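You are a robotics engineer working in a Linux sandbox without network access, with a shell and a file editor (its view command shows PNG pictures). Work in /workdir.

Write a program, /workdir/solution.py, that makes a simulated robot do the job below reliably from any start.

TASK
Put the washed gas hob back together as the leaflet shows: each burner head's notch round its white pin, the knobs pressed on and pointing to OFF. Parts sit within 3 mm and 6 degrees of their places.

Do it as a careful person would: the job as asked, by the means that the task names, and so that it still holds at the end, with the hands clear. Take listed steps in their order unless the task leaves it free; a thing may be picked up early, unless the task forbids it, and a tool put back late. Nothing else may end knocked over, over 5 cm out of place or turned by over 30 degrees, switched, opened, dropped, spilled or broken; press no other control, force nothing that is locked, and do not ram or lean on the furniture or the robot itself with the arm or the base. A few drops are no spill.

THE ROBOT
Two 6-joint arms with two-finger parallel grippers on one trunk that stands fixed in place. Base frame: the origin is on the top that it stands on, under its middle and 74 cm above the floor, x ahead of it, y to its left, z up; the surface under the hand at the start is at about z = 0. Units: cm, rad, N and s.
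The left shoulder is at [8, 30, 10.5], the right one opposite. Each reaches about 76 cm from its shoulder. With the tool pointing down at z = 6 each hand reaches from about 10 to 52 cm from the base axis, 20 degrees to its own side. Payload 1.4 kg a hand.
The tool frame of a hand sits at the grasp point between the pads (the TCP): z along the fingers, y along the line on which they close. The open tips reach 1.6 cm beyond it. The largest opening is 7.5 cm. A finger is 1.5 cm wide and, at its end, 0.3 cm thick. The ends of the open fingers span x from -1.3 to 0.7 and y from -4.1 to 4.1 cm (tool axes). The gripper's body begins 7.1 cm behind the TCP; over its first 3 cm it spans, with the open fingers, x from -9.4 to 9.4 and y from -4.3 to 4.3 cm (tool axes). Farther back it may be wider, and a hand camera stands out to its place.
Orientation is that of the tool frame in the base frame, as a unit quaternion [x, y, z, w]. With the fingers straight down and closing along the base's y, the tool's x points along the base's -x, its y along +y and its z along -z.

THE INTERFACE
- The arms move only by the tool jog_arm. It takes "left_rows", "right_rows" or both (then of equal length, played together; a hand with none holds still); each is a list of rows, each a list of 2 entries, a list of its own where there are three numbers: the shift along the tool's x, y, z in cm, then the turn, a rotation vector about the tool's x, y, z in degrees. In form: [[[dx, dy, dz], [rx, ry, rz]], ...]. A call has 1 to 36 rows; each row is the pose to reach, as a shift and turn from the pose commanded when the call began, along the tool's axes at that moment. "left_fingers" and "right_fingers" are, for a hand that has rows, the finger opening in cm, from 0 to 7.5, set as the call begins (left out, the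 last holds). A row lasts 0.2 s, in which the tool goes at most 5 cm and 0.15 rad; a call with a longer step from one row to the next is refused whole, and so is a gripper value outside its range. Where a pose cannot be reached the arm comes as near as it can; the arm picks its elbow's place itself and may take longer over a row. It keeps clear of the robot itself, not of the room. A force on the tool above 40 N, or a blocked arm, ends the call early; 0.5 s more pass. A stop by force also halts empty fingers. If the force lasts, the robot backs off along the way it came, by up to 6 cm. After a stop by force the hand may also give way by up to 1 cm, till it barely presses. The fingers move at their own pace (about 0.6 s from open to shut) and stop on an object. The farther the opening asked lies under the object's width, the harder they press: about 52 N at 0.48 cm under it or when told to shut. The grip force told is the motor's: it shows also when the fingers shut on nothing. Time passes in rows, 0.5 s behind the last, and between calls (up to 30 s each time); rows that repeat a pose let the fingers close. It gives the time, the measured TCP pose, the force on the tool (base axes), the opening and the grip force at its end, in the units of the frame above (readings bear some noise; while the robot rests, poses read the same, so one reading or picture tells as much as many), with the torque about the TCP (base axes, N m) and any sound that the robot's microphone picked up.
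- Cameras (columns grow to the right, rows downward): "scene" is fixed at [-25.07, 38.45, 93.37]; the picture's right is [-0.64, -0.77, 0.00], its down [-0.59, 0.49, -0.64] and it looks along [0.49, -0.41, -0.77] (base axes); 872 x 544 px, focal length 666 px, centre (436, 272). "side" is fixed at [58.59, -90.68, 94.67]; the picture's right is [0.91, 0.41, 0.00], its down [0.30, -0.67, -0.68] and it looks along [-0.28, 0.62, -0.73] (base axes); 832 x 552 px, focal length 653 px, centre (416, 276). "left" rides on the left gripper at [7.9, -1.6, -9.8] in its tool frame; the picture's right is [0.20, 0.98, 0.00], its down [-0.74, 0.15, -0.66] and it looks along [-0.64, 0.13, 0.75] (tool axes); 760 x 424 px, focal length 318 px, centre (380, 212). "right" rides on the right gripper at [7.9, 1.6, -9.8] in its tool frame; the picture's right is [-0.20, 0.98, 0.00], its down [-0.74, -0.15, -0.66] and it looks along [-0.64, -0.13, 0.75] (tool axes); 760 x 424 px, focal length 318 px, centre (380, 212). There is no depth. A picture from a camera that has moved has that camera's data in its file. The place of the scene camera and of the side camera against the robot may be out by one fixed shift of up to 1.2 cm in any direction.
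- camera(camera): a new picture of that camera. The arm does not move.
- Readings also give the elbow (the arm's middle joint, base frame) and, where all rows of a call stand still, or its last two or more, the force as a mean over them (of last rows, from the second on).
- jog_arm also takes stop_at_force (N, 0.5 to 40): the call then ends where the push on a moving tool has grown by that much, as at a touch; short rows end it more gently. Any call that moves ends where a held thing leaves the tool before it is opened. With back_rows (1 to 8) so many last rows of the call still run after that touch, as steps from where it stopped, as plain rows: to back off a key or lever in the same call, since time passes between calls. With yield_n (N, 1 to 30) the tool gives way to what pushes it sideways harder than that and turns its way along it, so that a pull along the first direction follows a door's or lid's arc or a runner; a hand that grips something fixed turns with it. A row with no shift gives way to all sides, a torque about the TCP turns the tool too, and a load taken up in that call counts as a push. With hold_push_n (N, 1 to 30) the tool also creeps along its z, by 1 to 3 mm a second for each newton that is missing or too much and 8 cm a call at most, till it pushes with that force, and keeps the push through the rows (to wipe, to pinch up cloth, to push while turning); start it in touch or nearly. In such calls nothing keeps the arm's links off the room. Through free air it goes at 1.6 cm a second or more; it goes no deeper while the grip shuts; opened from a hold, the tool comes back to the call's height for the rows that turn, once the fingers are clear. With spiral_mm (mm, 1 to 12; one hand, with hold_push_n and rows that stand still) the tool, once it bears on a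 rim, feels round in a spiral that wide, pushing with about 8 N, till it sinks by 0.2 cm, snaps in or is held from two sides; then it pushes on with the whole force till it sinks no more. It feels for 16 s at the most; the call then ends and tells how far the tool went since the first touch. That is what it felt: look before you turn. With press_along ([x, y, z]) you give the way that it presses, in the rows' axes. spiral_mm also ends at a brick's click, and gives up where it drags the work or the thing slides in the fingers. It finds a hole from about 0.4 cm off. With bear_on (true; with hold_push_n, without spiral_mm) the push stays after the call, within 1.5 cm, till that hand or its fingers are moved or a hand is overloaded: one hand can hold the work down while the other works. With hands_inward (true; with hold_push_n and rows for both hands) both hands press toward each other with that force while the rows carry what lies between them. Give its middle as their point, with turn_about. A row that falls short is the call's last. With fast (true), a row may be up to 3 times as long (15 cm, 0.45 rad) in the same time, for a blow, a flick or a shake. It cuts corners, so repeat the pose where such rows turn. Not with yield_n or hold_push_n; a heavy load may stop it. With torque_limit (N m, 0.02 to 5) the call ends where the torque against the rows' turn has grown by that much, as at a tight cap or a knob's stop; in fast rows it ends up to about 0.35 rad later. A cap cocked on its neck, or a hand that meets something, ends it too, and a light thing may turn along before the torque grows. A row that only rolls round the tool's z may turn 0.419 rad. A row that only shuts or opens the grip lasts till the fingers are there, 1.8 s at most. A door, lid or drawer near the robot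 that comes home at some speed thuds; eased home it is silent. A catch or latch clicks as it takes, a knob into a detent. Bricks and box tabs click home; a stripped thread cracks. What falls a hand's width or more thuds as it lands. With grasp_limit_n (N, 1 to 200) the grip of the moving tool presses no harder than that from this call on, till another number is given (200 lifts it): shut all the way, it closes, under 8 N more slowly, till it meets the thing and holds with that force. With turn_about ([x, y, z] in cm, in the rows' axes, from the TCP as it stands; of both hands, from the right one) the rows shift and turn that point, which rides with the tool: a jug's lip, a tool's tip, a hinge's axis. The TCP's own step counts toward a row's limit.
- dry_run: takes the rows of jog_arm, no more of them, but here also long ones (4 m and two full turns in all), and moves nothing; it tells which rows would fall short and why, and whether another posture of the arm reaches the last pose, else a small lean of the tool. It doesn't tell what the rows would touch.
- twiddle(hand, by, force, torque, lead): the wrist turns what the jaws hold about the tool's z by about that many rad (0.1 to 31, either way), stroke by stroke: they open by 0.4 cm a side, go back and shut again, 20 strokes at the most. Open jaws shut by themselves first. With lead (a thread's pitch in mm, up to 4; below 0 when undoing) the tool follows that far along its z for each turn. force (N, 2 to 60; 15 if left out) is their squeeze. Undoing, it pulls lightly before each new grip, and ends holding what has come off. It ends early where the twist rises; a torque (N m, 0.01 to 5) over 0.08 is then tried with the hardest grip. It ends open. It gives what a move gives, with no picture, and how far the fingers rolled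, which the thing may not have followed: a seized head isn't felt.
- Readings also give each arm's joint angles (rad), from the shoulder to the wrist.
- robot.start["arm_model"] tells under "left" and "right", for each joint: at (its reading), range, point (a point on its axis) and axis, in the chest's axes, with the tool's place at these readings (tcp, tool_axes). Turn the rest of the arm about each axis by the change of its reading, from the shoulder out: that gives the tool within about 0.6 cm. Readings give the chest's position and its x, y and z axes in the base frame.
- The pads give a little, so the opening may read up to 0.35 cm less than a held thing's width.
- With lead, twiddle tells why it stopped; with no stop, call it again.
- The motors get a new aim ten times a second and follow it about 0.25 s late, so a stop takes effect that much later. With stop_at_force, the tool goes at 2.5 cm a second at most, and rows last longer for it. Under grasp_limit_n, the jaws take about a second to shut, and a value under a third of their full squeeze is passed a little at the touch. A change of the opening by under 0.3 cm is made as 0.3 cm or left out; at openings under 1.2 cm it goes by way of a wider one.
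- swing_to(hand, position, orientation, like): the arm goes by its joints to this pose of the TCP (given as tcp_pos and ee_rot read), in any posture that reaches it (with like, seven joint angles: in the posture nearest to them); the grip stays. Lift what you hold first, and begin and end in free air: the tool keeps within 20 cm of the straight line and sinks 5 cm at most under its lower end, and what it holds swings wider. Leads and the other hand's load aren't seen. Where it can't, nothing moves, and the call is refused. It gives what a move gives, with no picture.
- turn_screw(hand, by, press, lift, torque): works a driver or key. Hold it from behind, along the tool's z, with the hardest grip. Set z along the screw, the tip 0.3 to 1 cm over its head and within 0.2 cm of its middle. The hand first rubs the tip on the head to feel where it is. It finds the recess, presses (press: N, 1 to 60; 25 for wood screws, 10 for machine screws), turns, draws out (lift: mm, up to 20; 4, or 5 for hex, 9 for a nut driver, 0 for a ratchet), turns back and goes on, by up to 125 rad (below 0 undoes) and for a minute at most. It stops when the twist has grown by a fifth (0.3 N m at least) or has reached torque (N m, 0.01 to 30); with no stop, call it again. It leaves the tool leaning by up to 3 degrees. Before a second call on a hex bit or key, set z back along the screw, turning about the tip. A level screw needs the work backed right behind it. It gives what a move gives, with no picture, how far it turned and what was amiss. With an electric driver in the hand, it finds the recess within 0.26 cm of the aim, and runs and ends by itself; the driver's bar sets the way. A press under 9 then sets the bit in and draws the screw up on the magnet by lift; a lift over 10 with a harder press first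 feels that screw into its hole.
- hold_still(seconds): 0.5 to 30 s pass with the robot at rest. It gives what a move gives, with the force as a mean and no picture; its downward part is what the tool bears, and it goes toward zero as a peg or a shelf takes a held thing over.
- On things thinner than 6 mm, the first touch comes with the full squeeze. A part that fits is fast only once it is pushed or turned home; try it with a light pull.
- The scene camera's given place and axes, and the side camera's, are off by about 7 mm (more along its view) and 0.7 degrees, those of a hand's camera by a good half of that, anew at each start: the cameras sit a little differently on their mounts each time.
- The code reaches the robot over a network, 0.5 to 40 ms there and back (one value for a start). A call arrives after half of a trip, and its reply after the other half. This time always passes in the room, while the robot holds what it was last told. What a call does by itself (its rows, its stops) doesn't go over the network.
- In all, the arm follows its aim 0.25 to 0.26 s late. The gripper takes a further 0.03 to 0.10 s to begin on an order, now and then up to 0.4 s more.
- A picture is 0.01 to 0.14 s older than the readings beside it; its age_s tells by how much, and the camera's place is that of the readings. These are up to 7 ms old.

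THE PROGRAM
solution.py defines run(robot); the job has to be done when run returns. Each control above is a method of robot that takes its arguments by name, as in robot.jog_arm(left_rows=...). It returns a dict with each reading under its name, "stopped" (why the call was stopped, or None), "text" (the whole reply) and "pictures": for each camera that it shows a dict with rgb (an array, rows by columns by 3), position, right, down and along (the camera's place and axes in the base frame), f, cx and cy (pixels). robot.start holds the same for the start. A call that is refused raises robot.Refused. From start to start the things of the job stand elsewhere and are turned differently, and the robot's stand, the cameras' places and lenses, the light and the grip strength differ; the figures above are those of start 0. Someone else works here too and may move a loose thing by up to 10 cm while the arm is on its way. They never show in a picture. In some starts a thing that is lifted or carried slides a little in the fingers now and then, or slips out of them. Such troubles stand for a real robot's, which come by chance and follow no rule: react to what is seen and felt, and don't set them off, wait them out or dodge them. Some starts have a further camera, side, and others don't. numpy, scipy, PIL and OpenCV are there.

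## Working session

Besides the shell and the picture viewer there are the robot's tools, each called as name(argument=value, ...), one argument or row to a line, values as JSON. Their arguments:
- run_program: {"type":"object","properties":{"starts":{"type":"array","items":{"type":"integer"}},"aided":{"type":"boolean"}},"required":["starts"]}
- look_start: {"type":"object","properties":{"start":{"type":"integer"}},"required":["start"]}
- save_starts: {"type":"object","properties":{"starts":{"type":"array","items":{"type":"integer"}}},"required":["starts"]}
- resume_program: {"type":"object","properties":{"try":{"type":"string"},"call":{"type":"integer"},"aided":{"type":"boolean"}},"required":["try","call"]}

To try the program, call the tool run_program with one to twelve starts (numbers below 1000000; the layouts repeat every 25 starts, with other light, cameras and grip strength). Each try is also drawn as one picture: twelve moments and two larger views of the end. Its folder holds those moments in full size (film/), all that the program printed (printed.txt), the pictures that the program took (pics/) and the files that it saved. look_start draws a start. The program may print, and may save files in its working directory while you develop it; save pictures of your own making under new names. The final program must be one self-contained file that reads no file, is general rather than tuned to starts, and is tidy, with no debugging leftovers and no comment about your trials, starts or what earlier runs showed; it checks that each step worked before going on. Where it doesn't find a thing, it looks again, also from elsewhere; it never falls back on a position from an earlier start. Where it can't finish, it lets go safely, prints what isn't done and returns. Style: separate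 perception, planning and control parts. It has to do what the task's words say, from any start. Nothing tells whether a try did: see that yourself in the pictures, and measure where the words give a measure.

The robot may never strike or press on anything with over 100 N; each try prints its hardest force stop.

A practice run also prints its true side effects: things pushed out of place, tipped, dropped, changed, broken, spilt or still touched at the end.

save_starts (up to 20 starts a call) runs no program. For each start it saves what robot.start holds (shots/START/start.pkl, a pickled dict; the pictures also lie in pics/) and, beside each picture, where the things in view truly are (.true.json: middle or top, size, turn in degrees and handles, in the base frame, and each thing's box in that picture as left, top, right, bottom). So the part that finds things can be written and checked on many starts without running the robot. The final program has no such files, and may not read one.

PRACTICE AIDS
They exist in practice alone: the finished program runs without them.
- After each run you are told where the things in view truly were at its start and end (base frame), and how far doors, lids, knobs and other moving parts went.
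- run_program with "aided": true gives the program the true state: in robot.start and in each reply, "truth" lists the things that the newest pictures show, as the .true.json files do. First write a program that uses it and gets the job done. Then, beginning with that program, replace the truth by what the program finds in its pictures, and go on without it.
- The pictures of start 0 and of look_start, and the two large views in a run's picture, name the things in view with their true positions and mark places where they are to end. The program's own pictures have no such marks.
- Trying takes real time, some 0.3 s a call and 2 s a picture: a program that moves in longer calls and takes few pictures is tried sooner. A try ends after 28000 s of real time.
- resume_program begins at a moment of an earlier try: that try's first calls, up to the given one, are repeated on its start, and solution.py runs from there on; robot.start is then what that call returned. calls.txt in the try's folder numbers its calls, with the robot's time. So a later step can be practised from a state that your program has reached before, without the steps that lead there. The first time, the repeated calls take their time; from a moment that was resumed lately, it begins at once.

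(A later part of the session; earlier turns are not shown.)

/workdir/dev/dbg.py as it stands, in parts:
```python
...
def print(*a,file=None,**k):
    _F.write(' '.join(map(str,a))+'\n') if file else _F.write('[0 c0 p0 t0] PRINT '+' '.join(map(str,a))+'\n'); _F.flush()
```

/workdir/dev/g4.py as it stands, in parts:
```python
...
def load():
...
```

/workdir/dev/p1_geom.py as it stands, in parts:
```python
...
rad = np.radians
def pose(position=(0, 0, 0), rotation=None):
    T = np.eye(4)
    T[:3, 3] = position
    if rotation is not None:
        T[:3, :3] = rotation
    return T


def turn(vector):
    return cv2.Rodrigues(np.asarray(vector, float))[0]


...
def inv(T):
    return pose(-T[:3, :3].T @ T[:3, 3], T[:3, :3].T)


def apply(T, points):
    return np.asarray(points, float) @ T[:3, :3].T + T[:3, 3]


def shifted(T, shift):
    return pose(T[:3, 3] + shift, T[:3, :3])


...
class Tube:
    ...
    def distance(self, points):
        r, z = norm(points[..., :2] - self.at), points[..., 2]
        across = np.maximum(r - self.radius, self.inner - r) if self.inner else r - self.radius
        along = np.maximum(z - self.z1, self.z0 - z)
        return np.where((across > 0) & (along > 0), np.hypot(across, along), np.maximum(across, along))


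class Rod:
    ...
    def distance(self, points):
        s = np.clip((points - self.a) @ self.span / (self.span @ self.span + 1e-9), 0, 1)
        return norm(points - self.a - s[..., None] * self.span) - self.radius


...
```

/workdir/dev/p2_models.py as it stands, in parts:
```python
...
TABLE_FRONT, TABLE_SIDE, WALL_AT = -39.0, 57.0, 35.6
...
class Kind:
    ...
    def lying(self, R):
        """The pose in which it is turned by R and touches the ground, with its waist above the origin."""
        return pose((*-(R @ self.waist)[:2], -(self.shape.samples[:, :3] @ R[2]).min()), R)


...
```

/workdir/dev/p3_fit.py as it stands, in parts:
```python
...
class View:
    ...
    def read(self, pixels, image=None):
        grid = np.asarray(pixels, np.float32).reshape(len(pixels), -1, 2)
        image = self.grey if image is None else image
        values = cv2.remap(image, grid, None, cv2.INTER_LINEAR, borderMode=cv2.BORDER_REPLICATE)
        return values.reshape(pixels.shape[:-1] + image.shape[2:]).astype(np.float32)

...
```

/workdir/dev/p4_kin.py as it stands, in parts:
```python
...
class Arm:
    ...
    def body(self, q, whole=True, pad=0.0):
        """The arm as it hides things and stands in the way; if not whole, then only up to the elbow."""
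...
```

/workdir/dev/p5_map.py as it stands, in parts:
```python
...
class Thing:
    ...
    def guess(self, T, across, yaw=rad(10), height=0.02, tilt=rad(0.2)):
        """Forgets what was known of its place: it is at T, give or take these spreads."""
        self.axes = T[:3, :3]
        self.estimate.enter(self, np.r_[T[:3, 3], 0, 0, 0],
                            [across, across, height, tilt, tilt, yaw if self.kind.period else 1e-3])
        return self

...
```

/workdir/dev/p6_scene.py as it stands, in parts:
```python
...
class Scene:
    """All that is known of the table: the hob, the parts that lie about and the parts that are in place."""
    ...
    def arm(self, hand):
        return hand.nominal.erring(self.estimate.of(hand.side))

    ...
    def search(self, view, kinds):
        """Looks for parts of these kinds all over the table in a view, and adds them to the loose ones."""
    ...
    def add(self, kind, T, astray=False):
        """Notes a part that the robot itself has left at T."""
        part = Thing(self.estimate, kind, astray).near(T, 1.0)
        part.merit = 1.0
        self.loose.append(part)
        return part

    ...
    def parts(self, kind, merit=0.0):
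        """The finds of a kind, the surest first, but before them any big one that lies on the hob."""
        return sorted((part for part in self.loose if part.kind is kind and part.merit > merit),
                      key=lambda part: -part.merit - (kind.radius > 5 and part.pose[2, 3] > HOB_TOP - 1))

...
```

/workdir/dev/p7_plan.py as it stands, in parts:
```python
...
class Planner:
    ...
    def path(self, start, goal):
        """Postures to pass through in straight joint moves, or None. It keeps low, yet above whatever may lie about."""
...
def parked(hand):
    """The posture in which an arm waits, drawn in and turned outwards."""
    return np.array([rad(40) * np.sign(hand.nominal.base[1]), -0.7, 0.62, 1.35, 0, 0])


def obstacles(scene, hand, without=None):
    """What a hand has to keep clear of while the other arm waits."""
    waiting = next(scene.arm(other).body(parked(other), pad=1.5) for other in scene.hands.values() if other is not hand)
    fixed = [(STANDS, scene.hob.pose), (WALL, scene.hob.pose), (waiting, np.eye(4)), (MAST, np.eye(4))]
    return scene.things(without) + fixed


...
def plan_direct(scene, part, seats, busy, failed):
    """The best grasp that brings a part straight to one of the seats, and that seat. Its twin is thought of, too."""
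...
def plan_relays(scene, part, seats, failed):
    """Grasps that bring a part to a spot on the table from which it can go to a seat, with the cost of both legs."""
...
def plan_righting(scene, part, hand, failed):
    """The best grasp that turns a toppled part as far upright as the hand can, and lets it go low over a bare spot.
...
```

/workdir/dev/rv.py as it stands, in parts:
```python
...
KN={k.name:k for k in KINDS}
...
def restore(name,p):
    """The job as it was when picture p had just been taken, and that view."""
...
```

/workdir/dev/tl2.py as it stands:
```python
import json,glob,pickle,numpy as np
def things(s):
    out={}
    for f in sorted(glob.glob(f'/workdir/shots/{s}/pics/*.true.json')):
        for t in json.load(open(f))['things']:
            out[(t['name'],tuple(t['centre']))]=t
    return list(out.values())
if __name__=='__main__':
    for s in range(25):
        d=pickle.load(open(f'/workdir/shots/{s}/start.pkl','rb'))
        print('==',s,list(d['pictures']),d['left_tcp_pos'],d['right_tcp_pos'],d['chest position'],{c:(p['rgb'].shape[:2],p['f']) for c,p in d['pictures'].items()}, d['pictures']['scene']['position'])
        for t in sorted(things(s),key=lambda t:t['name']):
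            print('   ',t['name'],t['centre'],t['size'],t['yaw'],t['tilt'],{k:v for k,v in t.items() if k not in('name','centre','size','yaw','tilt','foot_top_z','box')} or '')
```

View /workdir/runs/030_start100/film.png

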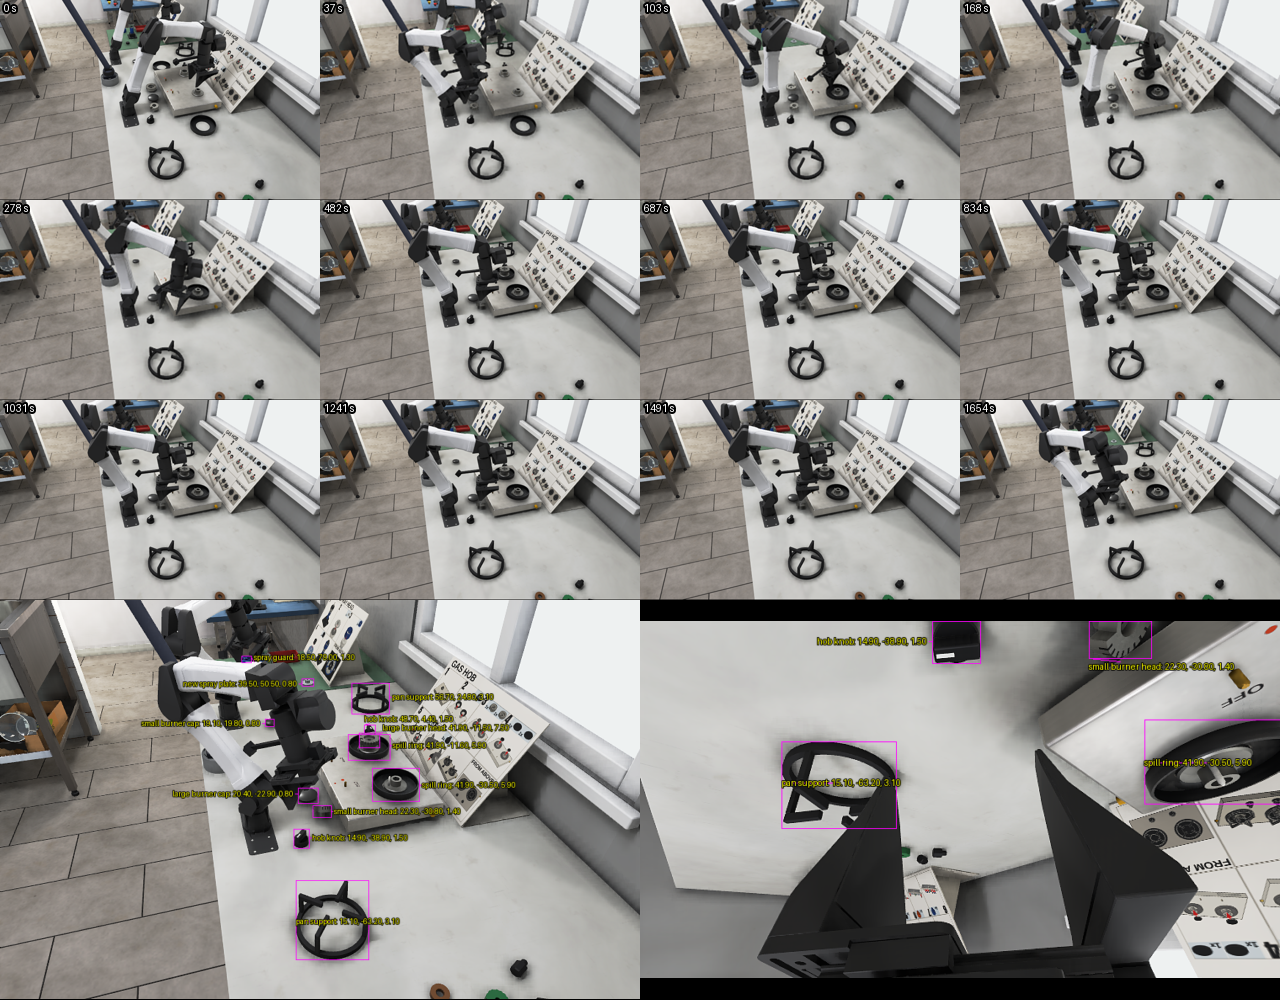

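```bash
cd /workdir/runs/030_start100; ls; ls pics | wc -l; ls pics/*.png | sed -n 40,75p | tr '\n' ' '; grep -n 'left the tool' calls.txt | head; sed -n 170,215p calls.txt | cut -c1-140
```

```text
calls.txt
film
film.png
pics
printed.txt
solution.py
318
pics/144_right.png pics/148_right.png pics/153_right.png pics/156_right.png pics/161_right.png pics/167_right.png pics/170_right.png pics/173_right.png pics/177_right.png pics/181_right.png pics/186_right.png pics/190_right.png pics/194_right.png pics/198_right.png pics/199_scene.png pics/200_side.png pics/203_right.png pics/207_right.png pics/208_scene.png pics/209_side.png pics/212_right.png pics/216_right.png pics/217_scene.png pics/218_side.png pics/221_right.png pics/225_right.png pics/226_scene.png pics/227_side.png pics/230_right.png pics/234_right.png pics/235_scene.png pics/236_side.png pics/239_right.png pics/243_right.png pics/244_scene.png pics/245_side.png 170 331.3 s camera
171 355.9 s dry_run
172 358.4 s jog_arm
173 358.5 s camera
174 374.3 s camera
175 374.4 s camera
176 375.3 s dry_run
177 379.3 s jog_arm
178 379.3 s camera
179 409.4 s dry_run
180 411.7 s jog_arm
181 411.8 s camera
182 428.3 s camera
183 428.4 s camera
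184 429.4 s dry_run
185 433.9 s jog_arm
186 433.9 s camera
187 464.0 s dry_run
188 466.9 s jog_arm
189 467.0 s camera
190 482.4 s camera
191 482.5 s camera
192 483.4 s dry_run
193 486.4 s jog_arm
194 486.4 s camera
195 515.2 s dry_run
196 518.1 s jog_arm
197 518.2 s camera
198 534.0 s camera
199 534.0 s camera
200 535.0 s dry_run
201 537.9 s jog_arm
202 538.0 s camera
203 568.0 s dry_run
204 571.0 s jog_arm
205 571.0 s camera
206 586.3 s camera
207 586.4 s camera
208 587.4 s dry_run
209 590.3 s jog_arm
210 590.4 s camera
211 620.4 s dry_run
212 623.3 s jog_arm
213 623.4 s camera
214 638.9 s camera
215 638.9 s camera
```

```bash
cd /workdir/runs/030_start100; python3 -c "
import cv2,numpy as np
n=['167','170','173','177','181','186']
im=[cv2.imread(f'pics/{k}_right.png') for k in n]
cv2.imwrite('/tmp/a.png',np.vstack([np.hstack(im[i:i+2]) for i in (0,2,4)]))"; sed -n 140,171p calls.txt | tr '\n' ';'; cd /workdir/dev; sed -n 28,80p p5_map.py
```

```text
140 228.9 s jog_arm;141 228.9 s camera;142 231.2 s dry_run;143 234.3 s jog_arm;144 234.3 s camera;145 234.6 s dry_run;146 240.6 s jog_arm;147 240.6 s camera;148 242.3 s jog_arm;149 243.1 s jog_arm;150 244.6 s jog_arm;151 244.6 s camera;152 245.1 s dry_run;153 247.1 s jog_arm;154 247.8 s swing_to;155 249.2 s jog_arm;156 249.2 s camera;157 260.4 s dry_run;158 262.2 s jog_arm;159 262.2 s camera;160 277.6 s dry_run;161 280.7 s jog_arm;162 280.7 s camera;163 310.8 s dry_run;164 312.1 s jog_arm;165 312.2 s camera;166 327.8 s camera;167 327.9 s camera;168 328.7 s dry_run;169 331.3 s jog_arm;170 331.3 s camera;171 355.9 s dry_run;

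class Thing:
    """The hob or a part. Its numbers in the estimate are its place and how it is turned from its first guess.

    A part that has gone `astray` may lie at any height and askew; any other lies flat on the table.
    """

    def __init__(self, estimate, kind, astray=False):
        self.estimate, self.kind, self.shape, self.astray = estimate, kind, kind.shape, astray
        self.axes, self.merit, self.examined = np.eye(3), 0.0, False

    def place(self, v):
        return pose(v[:3], self.axes @ turn(v[3:]))

    @property
    def pose(self):
        return self.place(self.estimate.of(self))

    @property
    def doubtful(self):
        """Whether it is an unconfirmed find of the kind that is often mistaken."""
        return self.astray and not self.examined and self.merit < 1

    @property
    def toppled(self):
        return bool(self.kind.topples) and tilt_of(self.pose) > TOPPLED

    def guess(self, T, across, yaw=rad(10), height=0.02, tilt=rad(0.2)):
        """Forgets what was known of its place: it is at T, give or take these spreads."""
        self.axes = T[:3, :3]
        self.estimate.enter(self, np.r_[T[:3, 3], 0, 0, 0],
                            [across, across, height, tilt, tilt, yaw if self.kind.period else 1e-3])
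        return self

    def defer(self):
        """Lets other finds of its kind go first. Before its next turn, the table and the part are looked at afresh."""
        self.merit, self.examined = 0.5, False

    def lies_flat(self, T):
        return abs(T[2, 3]) < 0.7 and tilt_of(T) < rad(8 if self.kind.radius < 5 else 3)

    def near(self, T, across):
        """A part lies about at T."""
        if self.astray:
            lowest = apply(T, self.shape.samples[:, :3])[:, 2].min()
            if lowest < 0.6:
                return self.guess(shifted(T, -lowest * UP), across, height=0.35, tilt=rad(12))
            return self.guess(T, across, height=1.2, tilt=rad(12))
        height, tilt = (0.12, 0.3) if self.kind.radius < 5 else (0.4, 0.6)
        return self.guess(flat(*T[:2, 3], 0, yaw_of(T)), across, height=height, tilt=rad(tilt))
```

View /tmp/a.png

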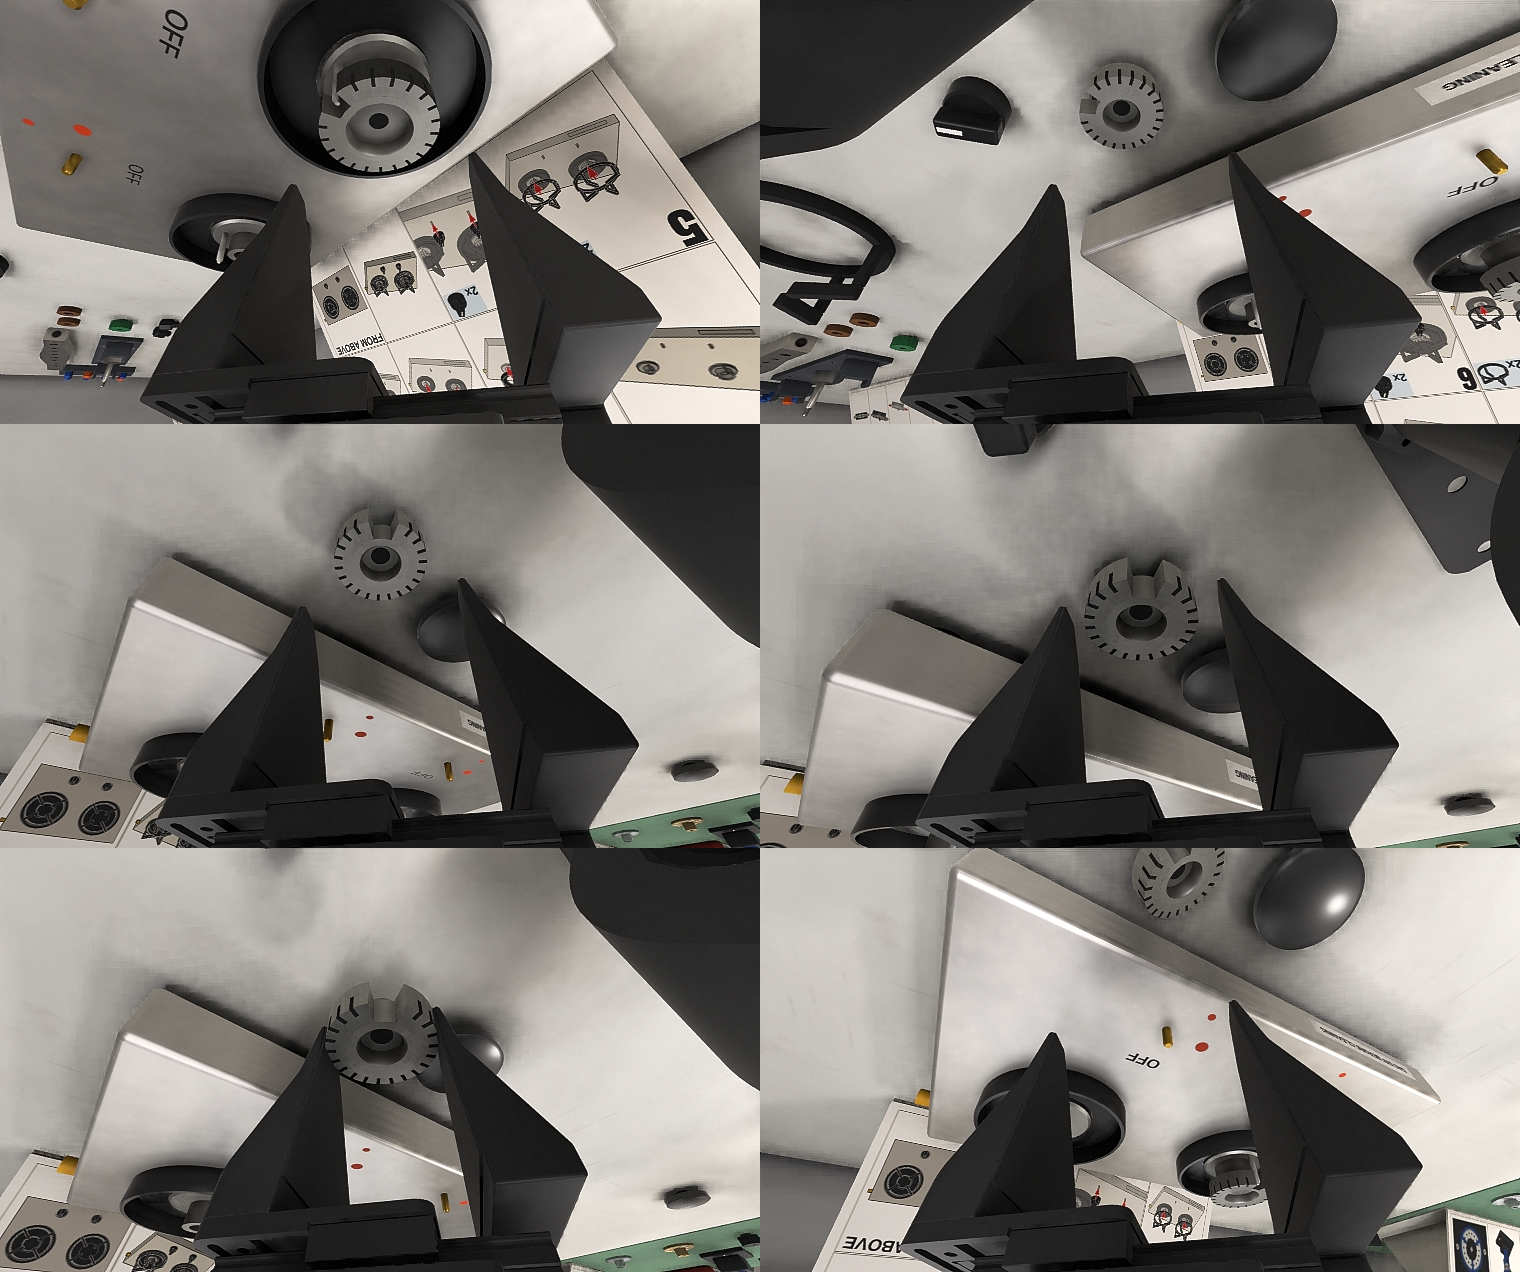

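```bash
cd /workdir/dev; cat lib.py | head -60; echo ----; cat rv.py | head -70; echo ---; cat topple.py; ls ../runs | sed 's/_start.*//' | sort | uniq -c | tail -14 | tr '\n' ' '
```

```text
import json,pickle,glob,sys,os,time
PARTS=sorted(glob.glob('/workdir/dev/p[0-9]*_*.py'))
for _f in PARTS: exec(compile(open(_f).read(),_f,'exec'))
from dv import loadpic,crops,zoom,overlay
from tl2 import things as true_things
np.set_printoptions(suppress=True,linewidth=200,precision=2)
def start(n): return pickle.load(open(f'/workdir/shots/{n}/start.pkl','rb'))
NAMES={'spill ring':(RING,0),'pan support':(SUPPORT,45),'hob knob':(KNOB,90),'large burner head':(HEADS['large'],-90),'small burner head':(HEADS['small'],-90),'large burner cap':(CAPS['large'],0),'small burner cap':(CAPS['small'],0)}
def true_parts(ts):
    out=[]
    for t in ts:
        if t['name'] in NAMES:
            k,dy=NAMES[t['name']]; c=t['centre']
            if not any(k is k2 and np.hypot(T[0,3]-c[0],T[1,3]-c[1])<1 for k2,T in out): out.append((k,flat(c[0],c[1],0,rad(t['yaw']+dy))))
    return out
----
from lib import *
KN={k.name:k for k in KINDS}
class Run:
    def __init__(s,name):
        s.dir=f"/workdir/runs/{name}"; s.log,s.snaps=pickle.load(open(s.dir+'/log.pkl','rb'))
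        s.files=[f for f in sorted(glob.glob(s.dir+'/pics/*.png'),key=lambda f:int(os.path.basename(f).split('_')[0])) if not os.path.basename(f).startswith('000')]
        s.files=s.files[len(s.files)-len(s.snaps):]
    def view(s,p):
        sn=s.snaps[p-1]; v=View(loadpic(s.files[p-1])); h=sn['hand']
        if h: v.mount=h['mount']; v.blockers=[(shape,inv(h['mount'])@pose((0,sign*h['opening']/2,0))) for sign,shape in FINGERS.items()]+[(PALM,inv(h['mount']))]
        return v,sn
    def draw(s,p,extra=(),k=2,gamma=.7,hob=True):
        v,sn=s.view(p); h=sn['hand']; W=inv(sn['camera']); items=list(extra)
        if h and h['load']: items.append((KN[h['load']].shape,inv(h['mount'])@h['held']))
        if hob and p<len(s.snaps) and sn['hob'] is not None:
            items+=[(HOB.shape,W@sn['hob'])]+[(KN[n].shape,W@sn['hob']@T) for n,T in sn['placed']]
        return overlay(v,[Edges(v,sh,T,[i for i in items if i[0] is not sh or i[1] is not T]).measure(2) for sh,T in items],k,gamma=gamma)
if __name__=='__main__':
    r=Run(sys.argv[1]); mode=sys.argv[2]; ps=list(map(int,sys.argv[3:]))
    if mode=='raw': crops([r.view(p)[0].rgb.astype(np.uint8)[::-1,::-1] for p in ps],cols=2)
    else: crops([r.draw(p,hob=mode=='hob')[::-1,::-1] for p in ps],cols=1)
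class _Robot:
    class Refused(Exception): pass
def restore(name,p):
    """The job as it was when picture p had just been taken, and that view."""
    r=Run(name); snaps=pickle.load(open(r.dir+'/snaps.pkl','rb')) if os.path.exists(r.dir+'/snaps.pkl') else r.snaps
    sn=snaps[p-1]; S=sn['state']; rob=_Robot(); rob.start=start(int(name.split('start')[1])%25); j=Job(rob); sc=j.scene; things=[]
    for t in S['things']:
        T=Thing(sc.estimate,KN.get(t['kind'],HOB)); vars(T).update({k:v for k,v in t.items() if k!='kind'}); things.append(T)
    sc.hob,sc.loose=things[0],things[1:]; sc.estimate.mean=S['mean'].copy(); sc.estimate.covariance=S['cov'].copy()
    sc.estimate.owners=[o if isinstance(o,str) else things[o] if o>=0 else None for o in S['owners']]
    for s in sc.hands:
        if len(sc.estimate.index(s))==9:
            E=sc.estimate; E.mean=np.r_[E.mean,0,0]; E.covariance=block_diag(E.covariance,np.eye(2)*float(os.environ.get('TILT',1e-5))**2); E.owners+=[s,s]
    sc.placed=[(KN[n].shape,T) for n,T in sn['placed']]
    for s,h in S['hands'].items():
        H=sc.hands[s]; vars(H).update(h); H.load=KN.get(h['load'])
        if h['hold']: H.hold=Hold.__new__(Hold); vars(H.hold).update(h['hold'])
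    j.open_seats=[s for s in j.open_seats if s.name in S['open']]; j.busy=sc.hands.get(S['busy']); j.truth=sn['truth']
    return j,sc.view(sn['name'],loadpic(r.files[p-1]))
def show(v,*sightings,k=1,flip=True):
    im=overlay(v,[e for s in sightings for e in s.fit.edges],k,gamma=.7); return im[::-1,::-1] if flip else im
---
# dev only: makes parts topple, then lets the job recover
import random
def tru(j,kind):
    nm={'knob':'hob knob'}.get(kind.name,kind.name)
    return [(t['centre'],t['tilt']) for t in (_R.truth or []) if t['name']==nm]
def tip_over(j,kind,rng):
    sc=j.scene; part=j.locate(kind); hand=j.busy
    target=rng.choice([90,110,125,140])
    best=None
    for hand in j.hands:
        here=Ratings(sc,hand,part,part.pose,PICK_RISE)
        leans=np.array([np.degrees(np.arctan2(h.tool[2,0],-h.tool[2,2])) for h in here.holds])
        c=here.costs+np.where(leans>=24,0,20)+[0 if h.width>3 else 30 for h in here.holds]
        i=c.argmin()
        if best is None or c[i]<best.cost: best=Grasp(hand,here.holds[i],here.frames[i],None,c[i]); l1=-leans[i]
    hand=best.hand; j.pick(best,part)
    pl=planner_for(sc,hand)
    for fall in (0.5,1.5,3,4.5,6,7,8):
        T=kind.lying(tool_axes(0,rad(l1+target))@hand.held[:3,:3])
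        fr=np.array([flat(*s[:2],fall,rad(y))@T for s in itertools.islice(free_spots(sc,kind,[hand],part_at(best),None,6),3) for y in range(0,360,15)])
        c=Planner(sc.arm(hand),obstacles(sc,hand),7).rate(fr@inv(hand.held),0.5)
        ok=np.flatnonzero(c<c.min()+1.5) if np.isfinite(c.min()) and c.min()<6 else []
        if len(ok): break
        if fall==8 and target>90: target=90; fall=4.5; T=kind.lying(tool_axes(0,rad(l1+target))@hand.held[:3,:3]); fr=np.array([flat(*s[:2],fall,rad(y))@T for s in itertools.islice(free_spots(sc,kind,[hand],part_at(best),None,6),3) for y in range(0,360,15)]); c=Planner(sc.arm(hand),obstacles(sc,hand),7).rate(fr@inv(hand.held),0.5); ok=np.flatnonzero(np.isfinite(c)&(c<c.min()+1.5))
    spot=j.bring(hand,fr[[rng.choice(list(ok))]],PICK_RISE)
    hand.glide(sc.arm(hand),spot@inv(hand.held)); hand.grip(hand.hold.opening)
    j.lose(j.release(hand),spot[:3,3]); hand.grip(7.5); j.comb(j.look(hand.side))
    say('TOPPLED',kind.name,target,fall,tru(j,kind))
def part_at(g): return g.origin[:3,3]
def _work(j):
    j.prepare(); rng=random.Random(int(j.scene.hob.pose[0,3]*1000))
    kinds=[HEADS['small'],CAPS['large'],KNOB,HEADS['large'],CAPS['small']]; rng.shuffle(kinds)
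    for kind in kinds:
        try: tip_over(j,kind,rng)
        except (Mishap,IndexError) as e: say('NOT TOPPLED',kind.name,e); j.free_hand(); continue
        for k in range(6):
            try:
                p=j.locate(kind); say('LOCATED',kind.name,p.pose[:3,3],'tilt %.0f'%np.degrees(tilt_of(p.pose)),tru(j,kind))
                if not p.toppled:
                    rest=[q for q in j.scene.parts(kind) if q.toppled or not q.examined]
                    if kind is KNOB and rest and k<5:
                        p.merit=0.67; [setattr(q,'merit',max(q.merit,0.7)) for q in rest[:1]]; continue
                    break
                j.set_upright(p)
            except Mishap as e: j.free_hand()
        say('RESULT',kind.name,k,tru(j,kind)); j.lost=None
Job.work=_work
hook(Job,'set_upright',lambda j,p: say('set upright',p.kind.name))
hook(None,'plan_righting',after=lambda g,*a: say('  righting',g.hand.side,'%.1f'%g.cost,g.hold and 'leans %.0f %.0f final %.0f z %.1f'%(*[np.degrees(np.arctan2(-T[2,0],-T[2,2])) for T in (g.origin@g.hold.tool,g.goal@g.hold.tool)],np.degrees(tilt_of(g.goal)),(g.goal[2,3]-g.hold and 0) if 0 else g.goal[2,3])))
CAP=1300
     12 017       3 018      12 019       8 020       4 021       6 022       8 023       8 024       8 025       8 026       6 027       6 028       8 029       8 030 
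```

```bash
cd /workdir/dev; cat p4_kin.py | sed -n 20,158p; grep -l 'no way' ../runs/0*/trace.txt | tr '\n' ' '
```

```text
def poses(positions, rotations):
    T = np.zeros(np.broadcast_shapes(positions.shape[:-1], rotations.shape[:-2]) + (4, 4))
    T[..., :3, :3], T[..., :3, 3], T[..., 3, 3] = rotations, positions, 1
    return T


def tool_axes(heading, lean):
    """The fingers point down and lean towards `heading`; the camera is on the other side."""
    return turns(2, heading) @ turns(1, -np.asarray(lean)) @ DOWN


def carried(T, spheres):
    """Where spheres (x, y, z, radius) in the tool's frame are, for each tool pose."""
    return T[..., None, :3, 3] + spheres[:, :3] @ np.swapaxes(T[..., :3, :3], -1, -2)


def link_spheres(links):
    """Places and radii of spheres at the middle and the end of each link."""
    return (np.stack([a + s * (b - a) for a, b, _ in links for s in (0.5, 1)], -2),
            np.repeat([radius for *_, radius in links], 2))


class Arm:
    """Joints, in this order: azimuth, shoulder, elbow, wrist pitch, wrist yaw, roll. All methods take arrays."""

    SHOULDER, UPPER, FORE, WRIST, HAND = (2.0, 0, 10.5), (0, 0, 26.4), (24.5, 0, 6.0), (7.4, 0, 0), (4.4, 0, 16.63)
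    TOOL = np.array([[0.0, 0, 1], [0, 1, 0], [-1, 0, 0]])
    HAND_RODS = [((-2, 0, -12), (9, 0, -12.5), 3.6), ((-4, -4, -8.5), (-4, 4, -8.5), 4.5),
                 ((-2.5, 4, -5), (0, 3.9, 0), 2.2), ((-2.5, -4, -5), (0, -3.9, 0), 2.2)]
    STIFFNESS = np.array([8000, 8000, 8000, 1000, 1000, 1000])  # N cm per rad
    USUAL_ERRORS = np.r_[rad([0, 0.9, 0.3, 0, 0, 0]), 0.4, 0, -0.2, rad([0, -1.0])]
    ERROR_SPREADS = np.r_[rad([0.6, 0.7, 0.8, 3, 2.5, 2.5]), 1.0, 0.8, 0.4, rad([0.4, 0.7])]
    READINGS = [0, 1, 3, 4, 5, 6]
    ZERO = np.array([0, 0, np.pi / 2, 0, np.pi / 2, 0])

    # The robot doesn't let these spheres on the right hand into these rods. The left arm is the mirror image.
    FINGER_GUARDS = np.array([(0.1, 0, 1, 1.3), (-1.5, -0.9, -2.3, 3), (-7.3, 0.7, -6.8, 3.1), (-0.2, 1.3, -5.3, 2)])
    SIDE_GUARDS = np.array([(-4.7, 5.9, -10.4, 0.2), (-8.9, 3.4, -5.5, 0.9), (-7.3, 1.5, -9.6, 3.2)])
    PALM_GUARDS = np.array([(10.5, 0, -10.3, -0.2), (8.5, 1.8, -11.3, 2.1), (-5, 1, -12, 5)])
    TURRET_RODS = [Rod((1.4, -2, 10.5), (3.2, 0.2, 9.4), 3.3), Rod((2.6, 0.3, 10.7), (1, 0.3, 12.5), 3.6)]
    UPPER_ROD = Rod((0.7, -0.8, 3.2), (-4.1, 0.3, 23), 3.6)
    FOOT_ROD, COLUMN_ROD = Rod((0, -7.2, 3.6), (0, 7.2, 3.6), 4), Rod((0, 0, 0), (0, 0, 9.6), 5.7)
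    MAST_RODS = [Rod((1.5, 0, 1.9), (-1.1, 0, 7.4), 3.9), Rod((1.4, 0, 4.6), (-8.1, 0, 33.4), 1.6)]

    def __init__(self, start, side):
        model = start["arm_model"][side]
        self.base = np.r_[np.add(model["point"][0], start["chest position"])[:2].round(1), 0]
        self.offsets, self.stand, self.ideal = np.zeros(6), np.eye(3), self
        mirror = np.sign(model["axis"][0][2])
        self.signs = np.array([mirror, 1, 1, 1, -mirror, mirror])
        ends = (np.array(model["range"])[self.READINGS].T - self.ZERO) * self.signs
        self.low, self.high = ends.min(0), ends.max(0)

    def erring(self, errors):
        """The arm as it truly is, given the errors of its six joints, of its place and of how upright it stands."""
        arm = copy.copy(self)
        arm.offsets, arm.base, arm.stand = errors[:6], self.base + errors[6:9], turn((*errors[9:], 0))
        return arm

    def joints(self, reading):
        return (np.array(reading)[self.READINGS] - self.ZERO) * self.signs

    def reading(self, q):
        return np.insert(q * self.signs + self.ZERO, 2, 0.0)

    def chain(self, q):
        """The tool's pose, the joints' places from shoulder to wrist, and the axes of the wrist's link."""
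        q = np.asarray(q, float) + self.offsets
        R = self.stand @ turns(2, q[..., 0])
        places = [self.base + R @ self.SHOULDER]
        for i, link in ((1, self.UPPER), (2, self.FORE), (3, self.WRIST)):
            R = R @ turns(1, q[..., i])
            places.append(places[-1] + R @ link)
        axes = R @ turns(2, q[..., 4]) @ turns(0, q[..., 5]) @ self.TOOL
        return poses(places[-1] + axes @ self.HAND, axes), places, R

    def tool(self, q):
        return self.chain(q)[0]

    def effort(self, q, point, lift):
        """How far beyond q the joints must be sent for a point in the tool's frame to bear an upright force."""
        heights = (self.tool(q[..., None, :] + 1e-4 * np.eye(7, 6)) @ (*point, 1))[..., 2]
        return np.asarray(lift)[..., None] * (heights[..., :6] - heights[..., 6:]) / 1e-4 / self.STIFFNESS

    def bend(self, out, up):
        """Shoulder and elbow that put the forearm's end so far from the shoulder, and the stretch then left."""
        upper, fore, span = self.UPPER[2], np.hypot(self.FORE[0], self.FORE[2]), np.hypot(out, up)
        bend = np.arccos(np.clip((span ** 2 - upper ** 2 - fore ** 2) / (2 * upper * fore), -1, 1))
        shoulder = np.arctan2(out, up) - np.arctan2(fore * np.sin(bend), upper + fore * np.cos(bend))
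        return shoulder, bend - np.arctan2(self.FORE[0], self.FORE[2]), upper + fore - span

    def solve(self, T):
        """The joints for tool poses, and by how many cm the arm could still stretch (below 0: out of reach)."""
        wrist = (T[..., :3, 3] - T[..., :3, :3] @ self.HAND - self.base) @ self.stand
        azimuth = np.arctan2(wrist[..., 1], wrist[..., 0])
        local = turns(2, -azimuth) @ self.stand.T @ T[..., :3, :3] @ self.TOOL.T
        pitch = wrap(np.arctan2(-local[..., 2, 0], local[..., 0, 0]) - np.pi / 2) + np.pi / 2
        yaw = np.arcsin(np.clip(local[..., 1, 0], -1, 1))
        roll = np.arctan2(-local[..., 1, 2], local[..., 1, 1])
        shoulder, elbow, stretch = self.bend(norm(wrist[..., :2]) - self.WRIST[0] * np.cos(pitch) - self.SHOULDER[0],
                                             wrist[..., 2] + self.WRIST[0] * np.sin(pitch) - self.SHOULDER[2])
        return np.stack([azimuth, shoulder, elbow, pitch - shoulder - elbow, yaw, roll], -1) - self.offsets, stretch

    def room(self, q):
        """How far the joints are from the nearest end of a range."""
        return np.minimum(q - self.low, self.high - q).min(-1)

    def links(self, q):
        """The arm down to the gripper's body, as rods: (one end, other end, radius)."""
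        T, (shoulder, elbow, fore, wrist), axes = self.chain(q)
        bend = elbow + turns(2, q[..., 0]) @ turns(1, q[..., 1] + q[..., 2]) @ (3.0, 0, 5.0)
        palm = T[..., :3, 3] + T[..., :3, :3] @ (-4.4, 0, -11.5)
        return [(shoulder, elbow, 3.9), (elbow, bend, 5.0), (bend, fore, 3.9), (fore, wrist, 4.6),
                (wrist, wrist + axes @ (0, 0, 5.5), 3.9), (wrist, palm, 4.8)]

    def leeway(self, q, opening, load):
        """How far the hand and its load, given as spheres, stay from where the robot is in its own way."""
        arm, mirror = self.ideal, (1, -np.sign(self.base[1]), 1)
        paired = np.r_[self.FINGER_GUARDS + (0, opening / 2, 0, 0), self.SIDE_GUARDS]
        spheres = np.r_[paired, paired * (1, -1, 1, 1), self.PALM_GUARDS * (*mirror, 1), load - (0, 0, 0, 1)]
        T, (shoulder, *_), _ = arm.chain(q)
        hand, turret = carried(T, spheres), turns(2, q[..., 0])
        near = [rod.distance((hand - arm.base) @ turret * mirror) for rod in self.TURRET_RODS]
        near.append(self.UPPER_ROD.distance((hand - shoulder[..., None, :]) @ turret @ turns(1, q[..., 1]) * mirror))
        links, radii = link_spheres(arm.links(q)[2:])
        points, other = np.concatenate([hand, links], -2), arm.base * (1, -1, 1)
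        fixed = [rod.distance(points) for rod in self.MAST_RODS] + [self.COLUMN_ROD.distance(points - other)]
        fixed += [self.FOOT_ROD.distance(points - base) for base in (arm.base, other)]
        return np.minimum((np.min(near, axis=0) - spheres[:, 3]).min(-1),
                          (np.min(fixed, axis=0) - np.r_[spheres[:, 3], radii + 0.5]).min(-1))

    def body(self, q, whole=True, pad=0.0):
        """The arm as it hides things and stands in the way; if not whole, then only up to the elbow."""
        rods = [(self.base + 3 * UP, self.base + 9 * UP, 4.8)] + self.links(q)
        rods += [(*apply(self.tool(q), ends), radius) for *ends, radius in self.HAND_RODS]
        plate = Block.box((-3.9, 3.9), (-10.2, 10.2), (0, 0.6), pose(self.base))
        return Shape([plate] + [Rod(a, b, radius + pad) for a, b, radius in (rods if whole else rods[:2])])


../runs/020_start19/trace.txt ../runs/023_start26/trace.txt ../runs/023_start41/trace.txt ../runs/023_start42/trace.txt ../runs/025_start32/trace.txt ../runs/025_start36/trace.txt 
```

```bash
cd /workdir/dev; cat > s55.py <<'EOF'
# how often can a dropped part not be taken?  usage: s55.py make | s55.py test [regex]
from rv import *
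import re,collections
if sys.argv[1]=='make':
    runs={}
    for d in sorted(glob.glob('/workdir/runs/02[3-69]_*')):
        if os.path.exists(d+'/log.pkl') and open(d+'/trace.txt').read().count('CONFIRMED')>=10: runs[int(d.split('start')[1])%25]=os.path.basename(d)
    print(len(runs)); rng=np.random.default_rng(1); cases=[]
    for n,name in sorted(runs.items()):
        seen=set()
        for l in open(f'/workdir/runs/{name}/trace.txt'):
            m=re.match(r'\[\d+ c\d+ p(\d+).*?\] pick',l)
            if not m: continue
            p=int(m[1]); j,v=restore(name,p); sc=j.scene; kind=j.open_seats[0].kind
            key=len(j.open_seats)
            if key in seen or not sc.parts(kind): continue
            seen.add(key); part=sc.parts(kind)[0]; things=obstacles(sc,j.hands[0],part)+[(sc.arm(j.hands[0]).body(parked(j.hands[0])),np.eye(4))]
            for k in range(6 if kind.topples else 2):
                tilt=rng.choice(kind.topples) if kind.topples and k>=2 else 0
                T=kind.lying(turn((0,0,rng.uniform(0,7)))@turn((rad(tilt),0,0))@turn((0,0,rng.uniform(0,7))))
                a=rng.uniform(0,7); d=np.array([np.cos(a),np.sin(a),0]); at=part.pose[:3,3]*(1,1,0); last=None
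                for s in np.arange(0,rng.uniform(3,12),0.2):
                    U=shifted(T,at+s*d); pts=apply(U,kind.shape.samples[:,:3])
                    if min(sh.distance(P,pts).min() for sh,P in things)<0.05 or apply(inv(sc.hob.pose),U[:3,3])[0]<TABLE_FRONT+kind.radius:
                        if last is not None or s>3: break
                    else: last=U
                if last is not None: cases.append((name,p,kind.name,tilt,last))
    pickle.dump(cases,open('drops.pkl','wb')); print(len(cases))
else:
    Scene.is_bare=lambda *a:True
    cases=pickle.load(open('drops.pkl','rb')); stats=collections.defaultdict(list); cache=None; out={}
    half=int(os.environ.get('HALF',-1)); only=os.environ.get('ONLY'); only=only and pickle.load(open(only,'rb'))
    for i,(name,p,kn,tilt,T) in enumerate(cases):
        if len(sys.argv)>2 and not re.search(sys.argv[2],f'{kn} {tilt}') or half>=0 and i//6%2!=half or only and i not in only: continue
        if cache!=(name,p): j,v=restore(name,p); cache=(name,p); sc=j.scene; part=sc.parts(KN[kn])[0]
        part.guess(T,0.1); part.astray=bool(tilt); t0=time.time(); seats=[s for s in j.open_seats if s.kind is part.kind]
        if tilt: cost=min(plan_righting(sc,part,h,[]).cost for h in j.hands)
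        else:
            cost=plan_direct(sc,part,seats,j.busy,[])[0].cost
            if cost>7: cost=min(cost,next((c+3 for g,c in plan_relays(sc,part,seats,[])),np.inf))
        stats[kn.split()[-1],tilt].append((cost,time.time()-t0)); out[i]=cost
    pickle.dump(out,open(f'/tmp/drops{half}.pkl','wb'))
    for k,v in sorted(stats.items()):
        v=np.array(v); print(k,len(v),'none',np.isinf(v[:,0]).sum(),'median %.1f'%np.median(v[:,0]),'t %.1f'%v[:,1].mean())
EOF
time ./py s55.py make
```

```text
25
1077
real	1m2.009s
user	1m0.336s
sys	0m0.535s
```

```bash
cd /workdir/dev; (HALF=0 timeout 3000 ./py s55.py test > /tmp/h0.txt 2>&1 &  HALF=1 timeout 3000 ./py s55.py test > /tmp/h1.txt 2>&1; wait; cat /tmp/h0.txt /tmp/h1.txt)
```

```text
Still running in the background as job /tmp/bash_jobs.1000/a31df3d2649f (pid 8261).
```

```bash
cd /workdir/dev; cat > s56.py <<'EOF'
from rv import *
import collections
c=pickle.load(open('drops.pkl','rb')); o={}
for f in sys.argv[2:]: o.update(pickle.load(open(f,'rb')))
s=collections.defaultdict(list)
for i,v in o.items(): s[c[i][2].split()[-1],int(c[i][3])].append(v)
for k,v in sorted(s.items()): print(k,len(v),'none',np.isinf(v).sum(),'median %.1f'%np.median(v))
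pickle.dump({i for i,v in o.items() if np.isinf(v)},open(sys.argv[1],'wb'))
EOF
./py s56.py none1.pkl /tmp/drops0.pkl /tmp/drops1.pkl; cat /tmp/h0.txt
```

```text
('cap', 0) 100 none 1 median 1.1
('cap', 90) 103 none 24 median 7.6
('cap', 180) 97 none 0 median 40.3
('head', 0) 100 none 3 median 2.2
('head', 37) 62 none 13 median 2.6
('head', 90) 66 none 12 median 7.2
('head', 180) 70 none 2 median 40.4
('knob', 0) 99 none 5 median 4.3
('knob', 92) 64 none 19 median 8.2
('knob', 127) 66 none 22 median 23.7
('knob', 180) 66 none 6 median 42.6
('ring', 0) 88 none 0 median 1.0
('support', 0) 96 none 1 median 3.9
('cap', 0) 50 none 1 median 1.2 t 0.4
('cap', np.int64(90)) 51 none 10 median 7.0 t 0.9
('cap', np.int64(180)) 49 none 0 median 40.1 t 10.7
('head', 0) 50 none 2 median 2.1 t 0.3
('head', np.int64(37)) 33 none 6 median 2.4 t 0.8
('head', np.int64(90)) 37 none 8 median 7.6 t 0.7
('head', np.int64(180)) 29 none 1 median 40.3 t 10.7
('knob', 0) 49 none 4 median 4.5 t 0.5
('knob', np.int64(92)) 32 none 11 median 9.6 t 0.6
('knob', np.int64(127)) 35 none 11 median 26.5 t 1.1
('knob', np.int64(180)) 32 none 4 median 42.9 t 8.9
('ring', 0) 47 none 0 median 1.0 t 0.6
('support', 0) 46 none 0 median 4.1 t 0.4
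```

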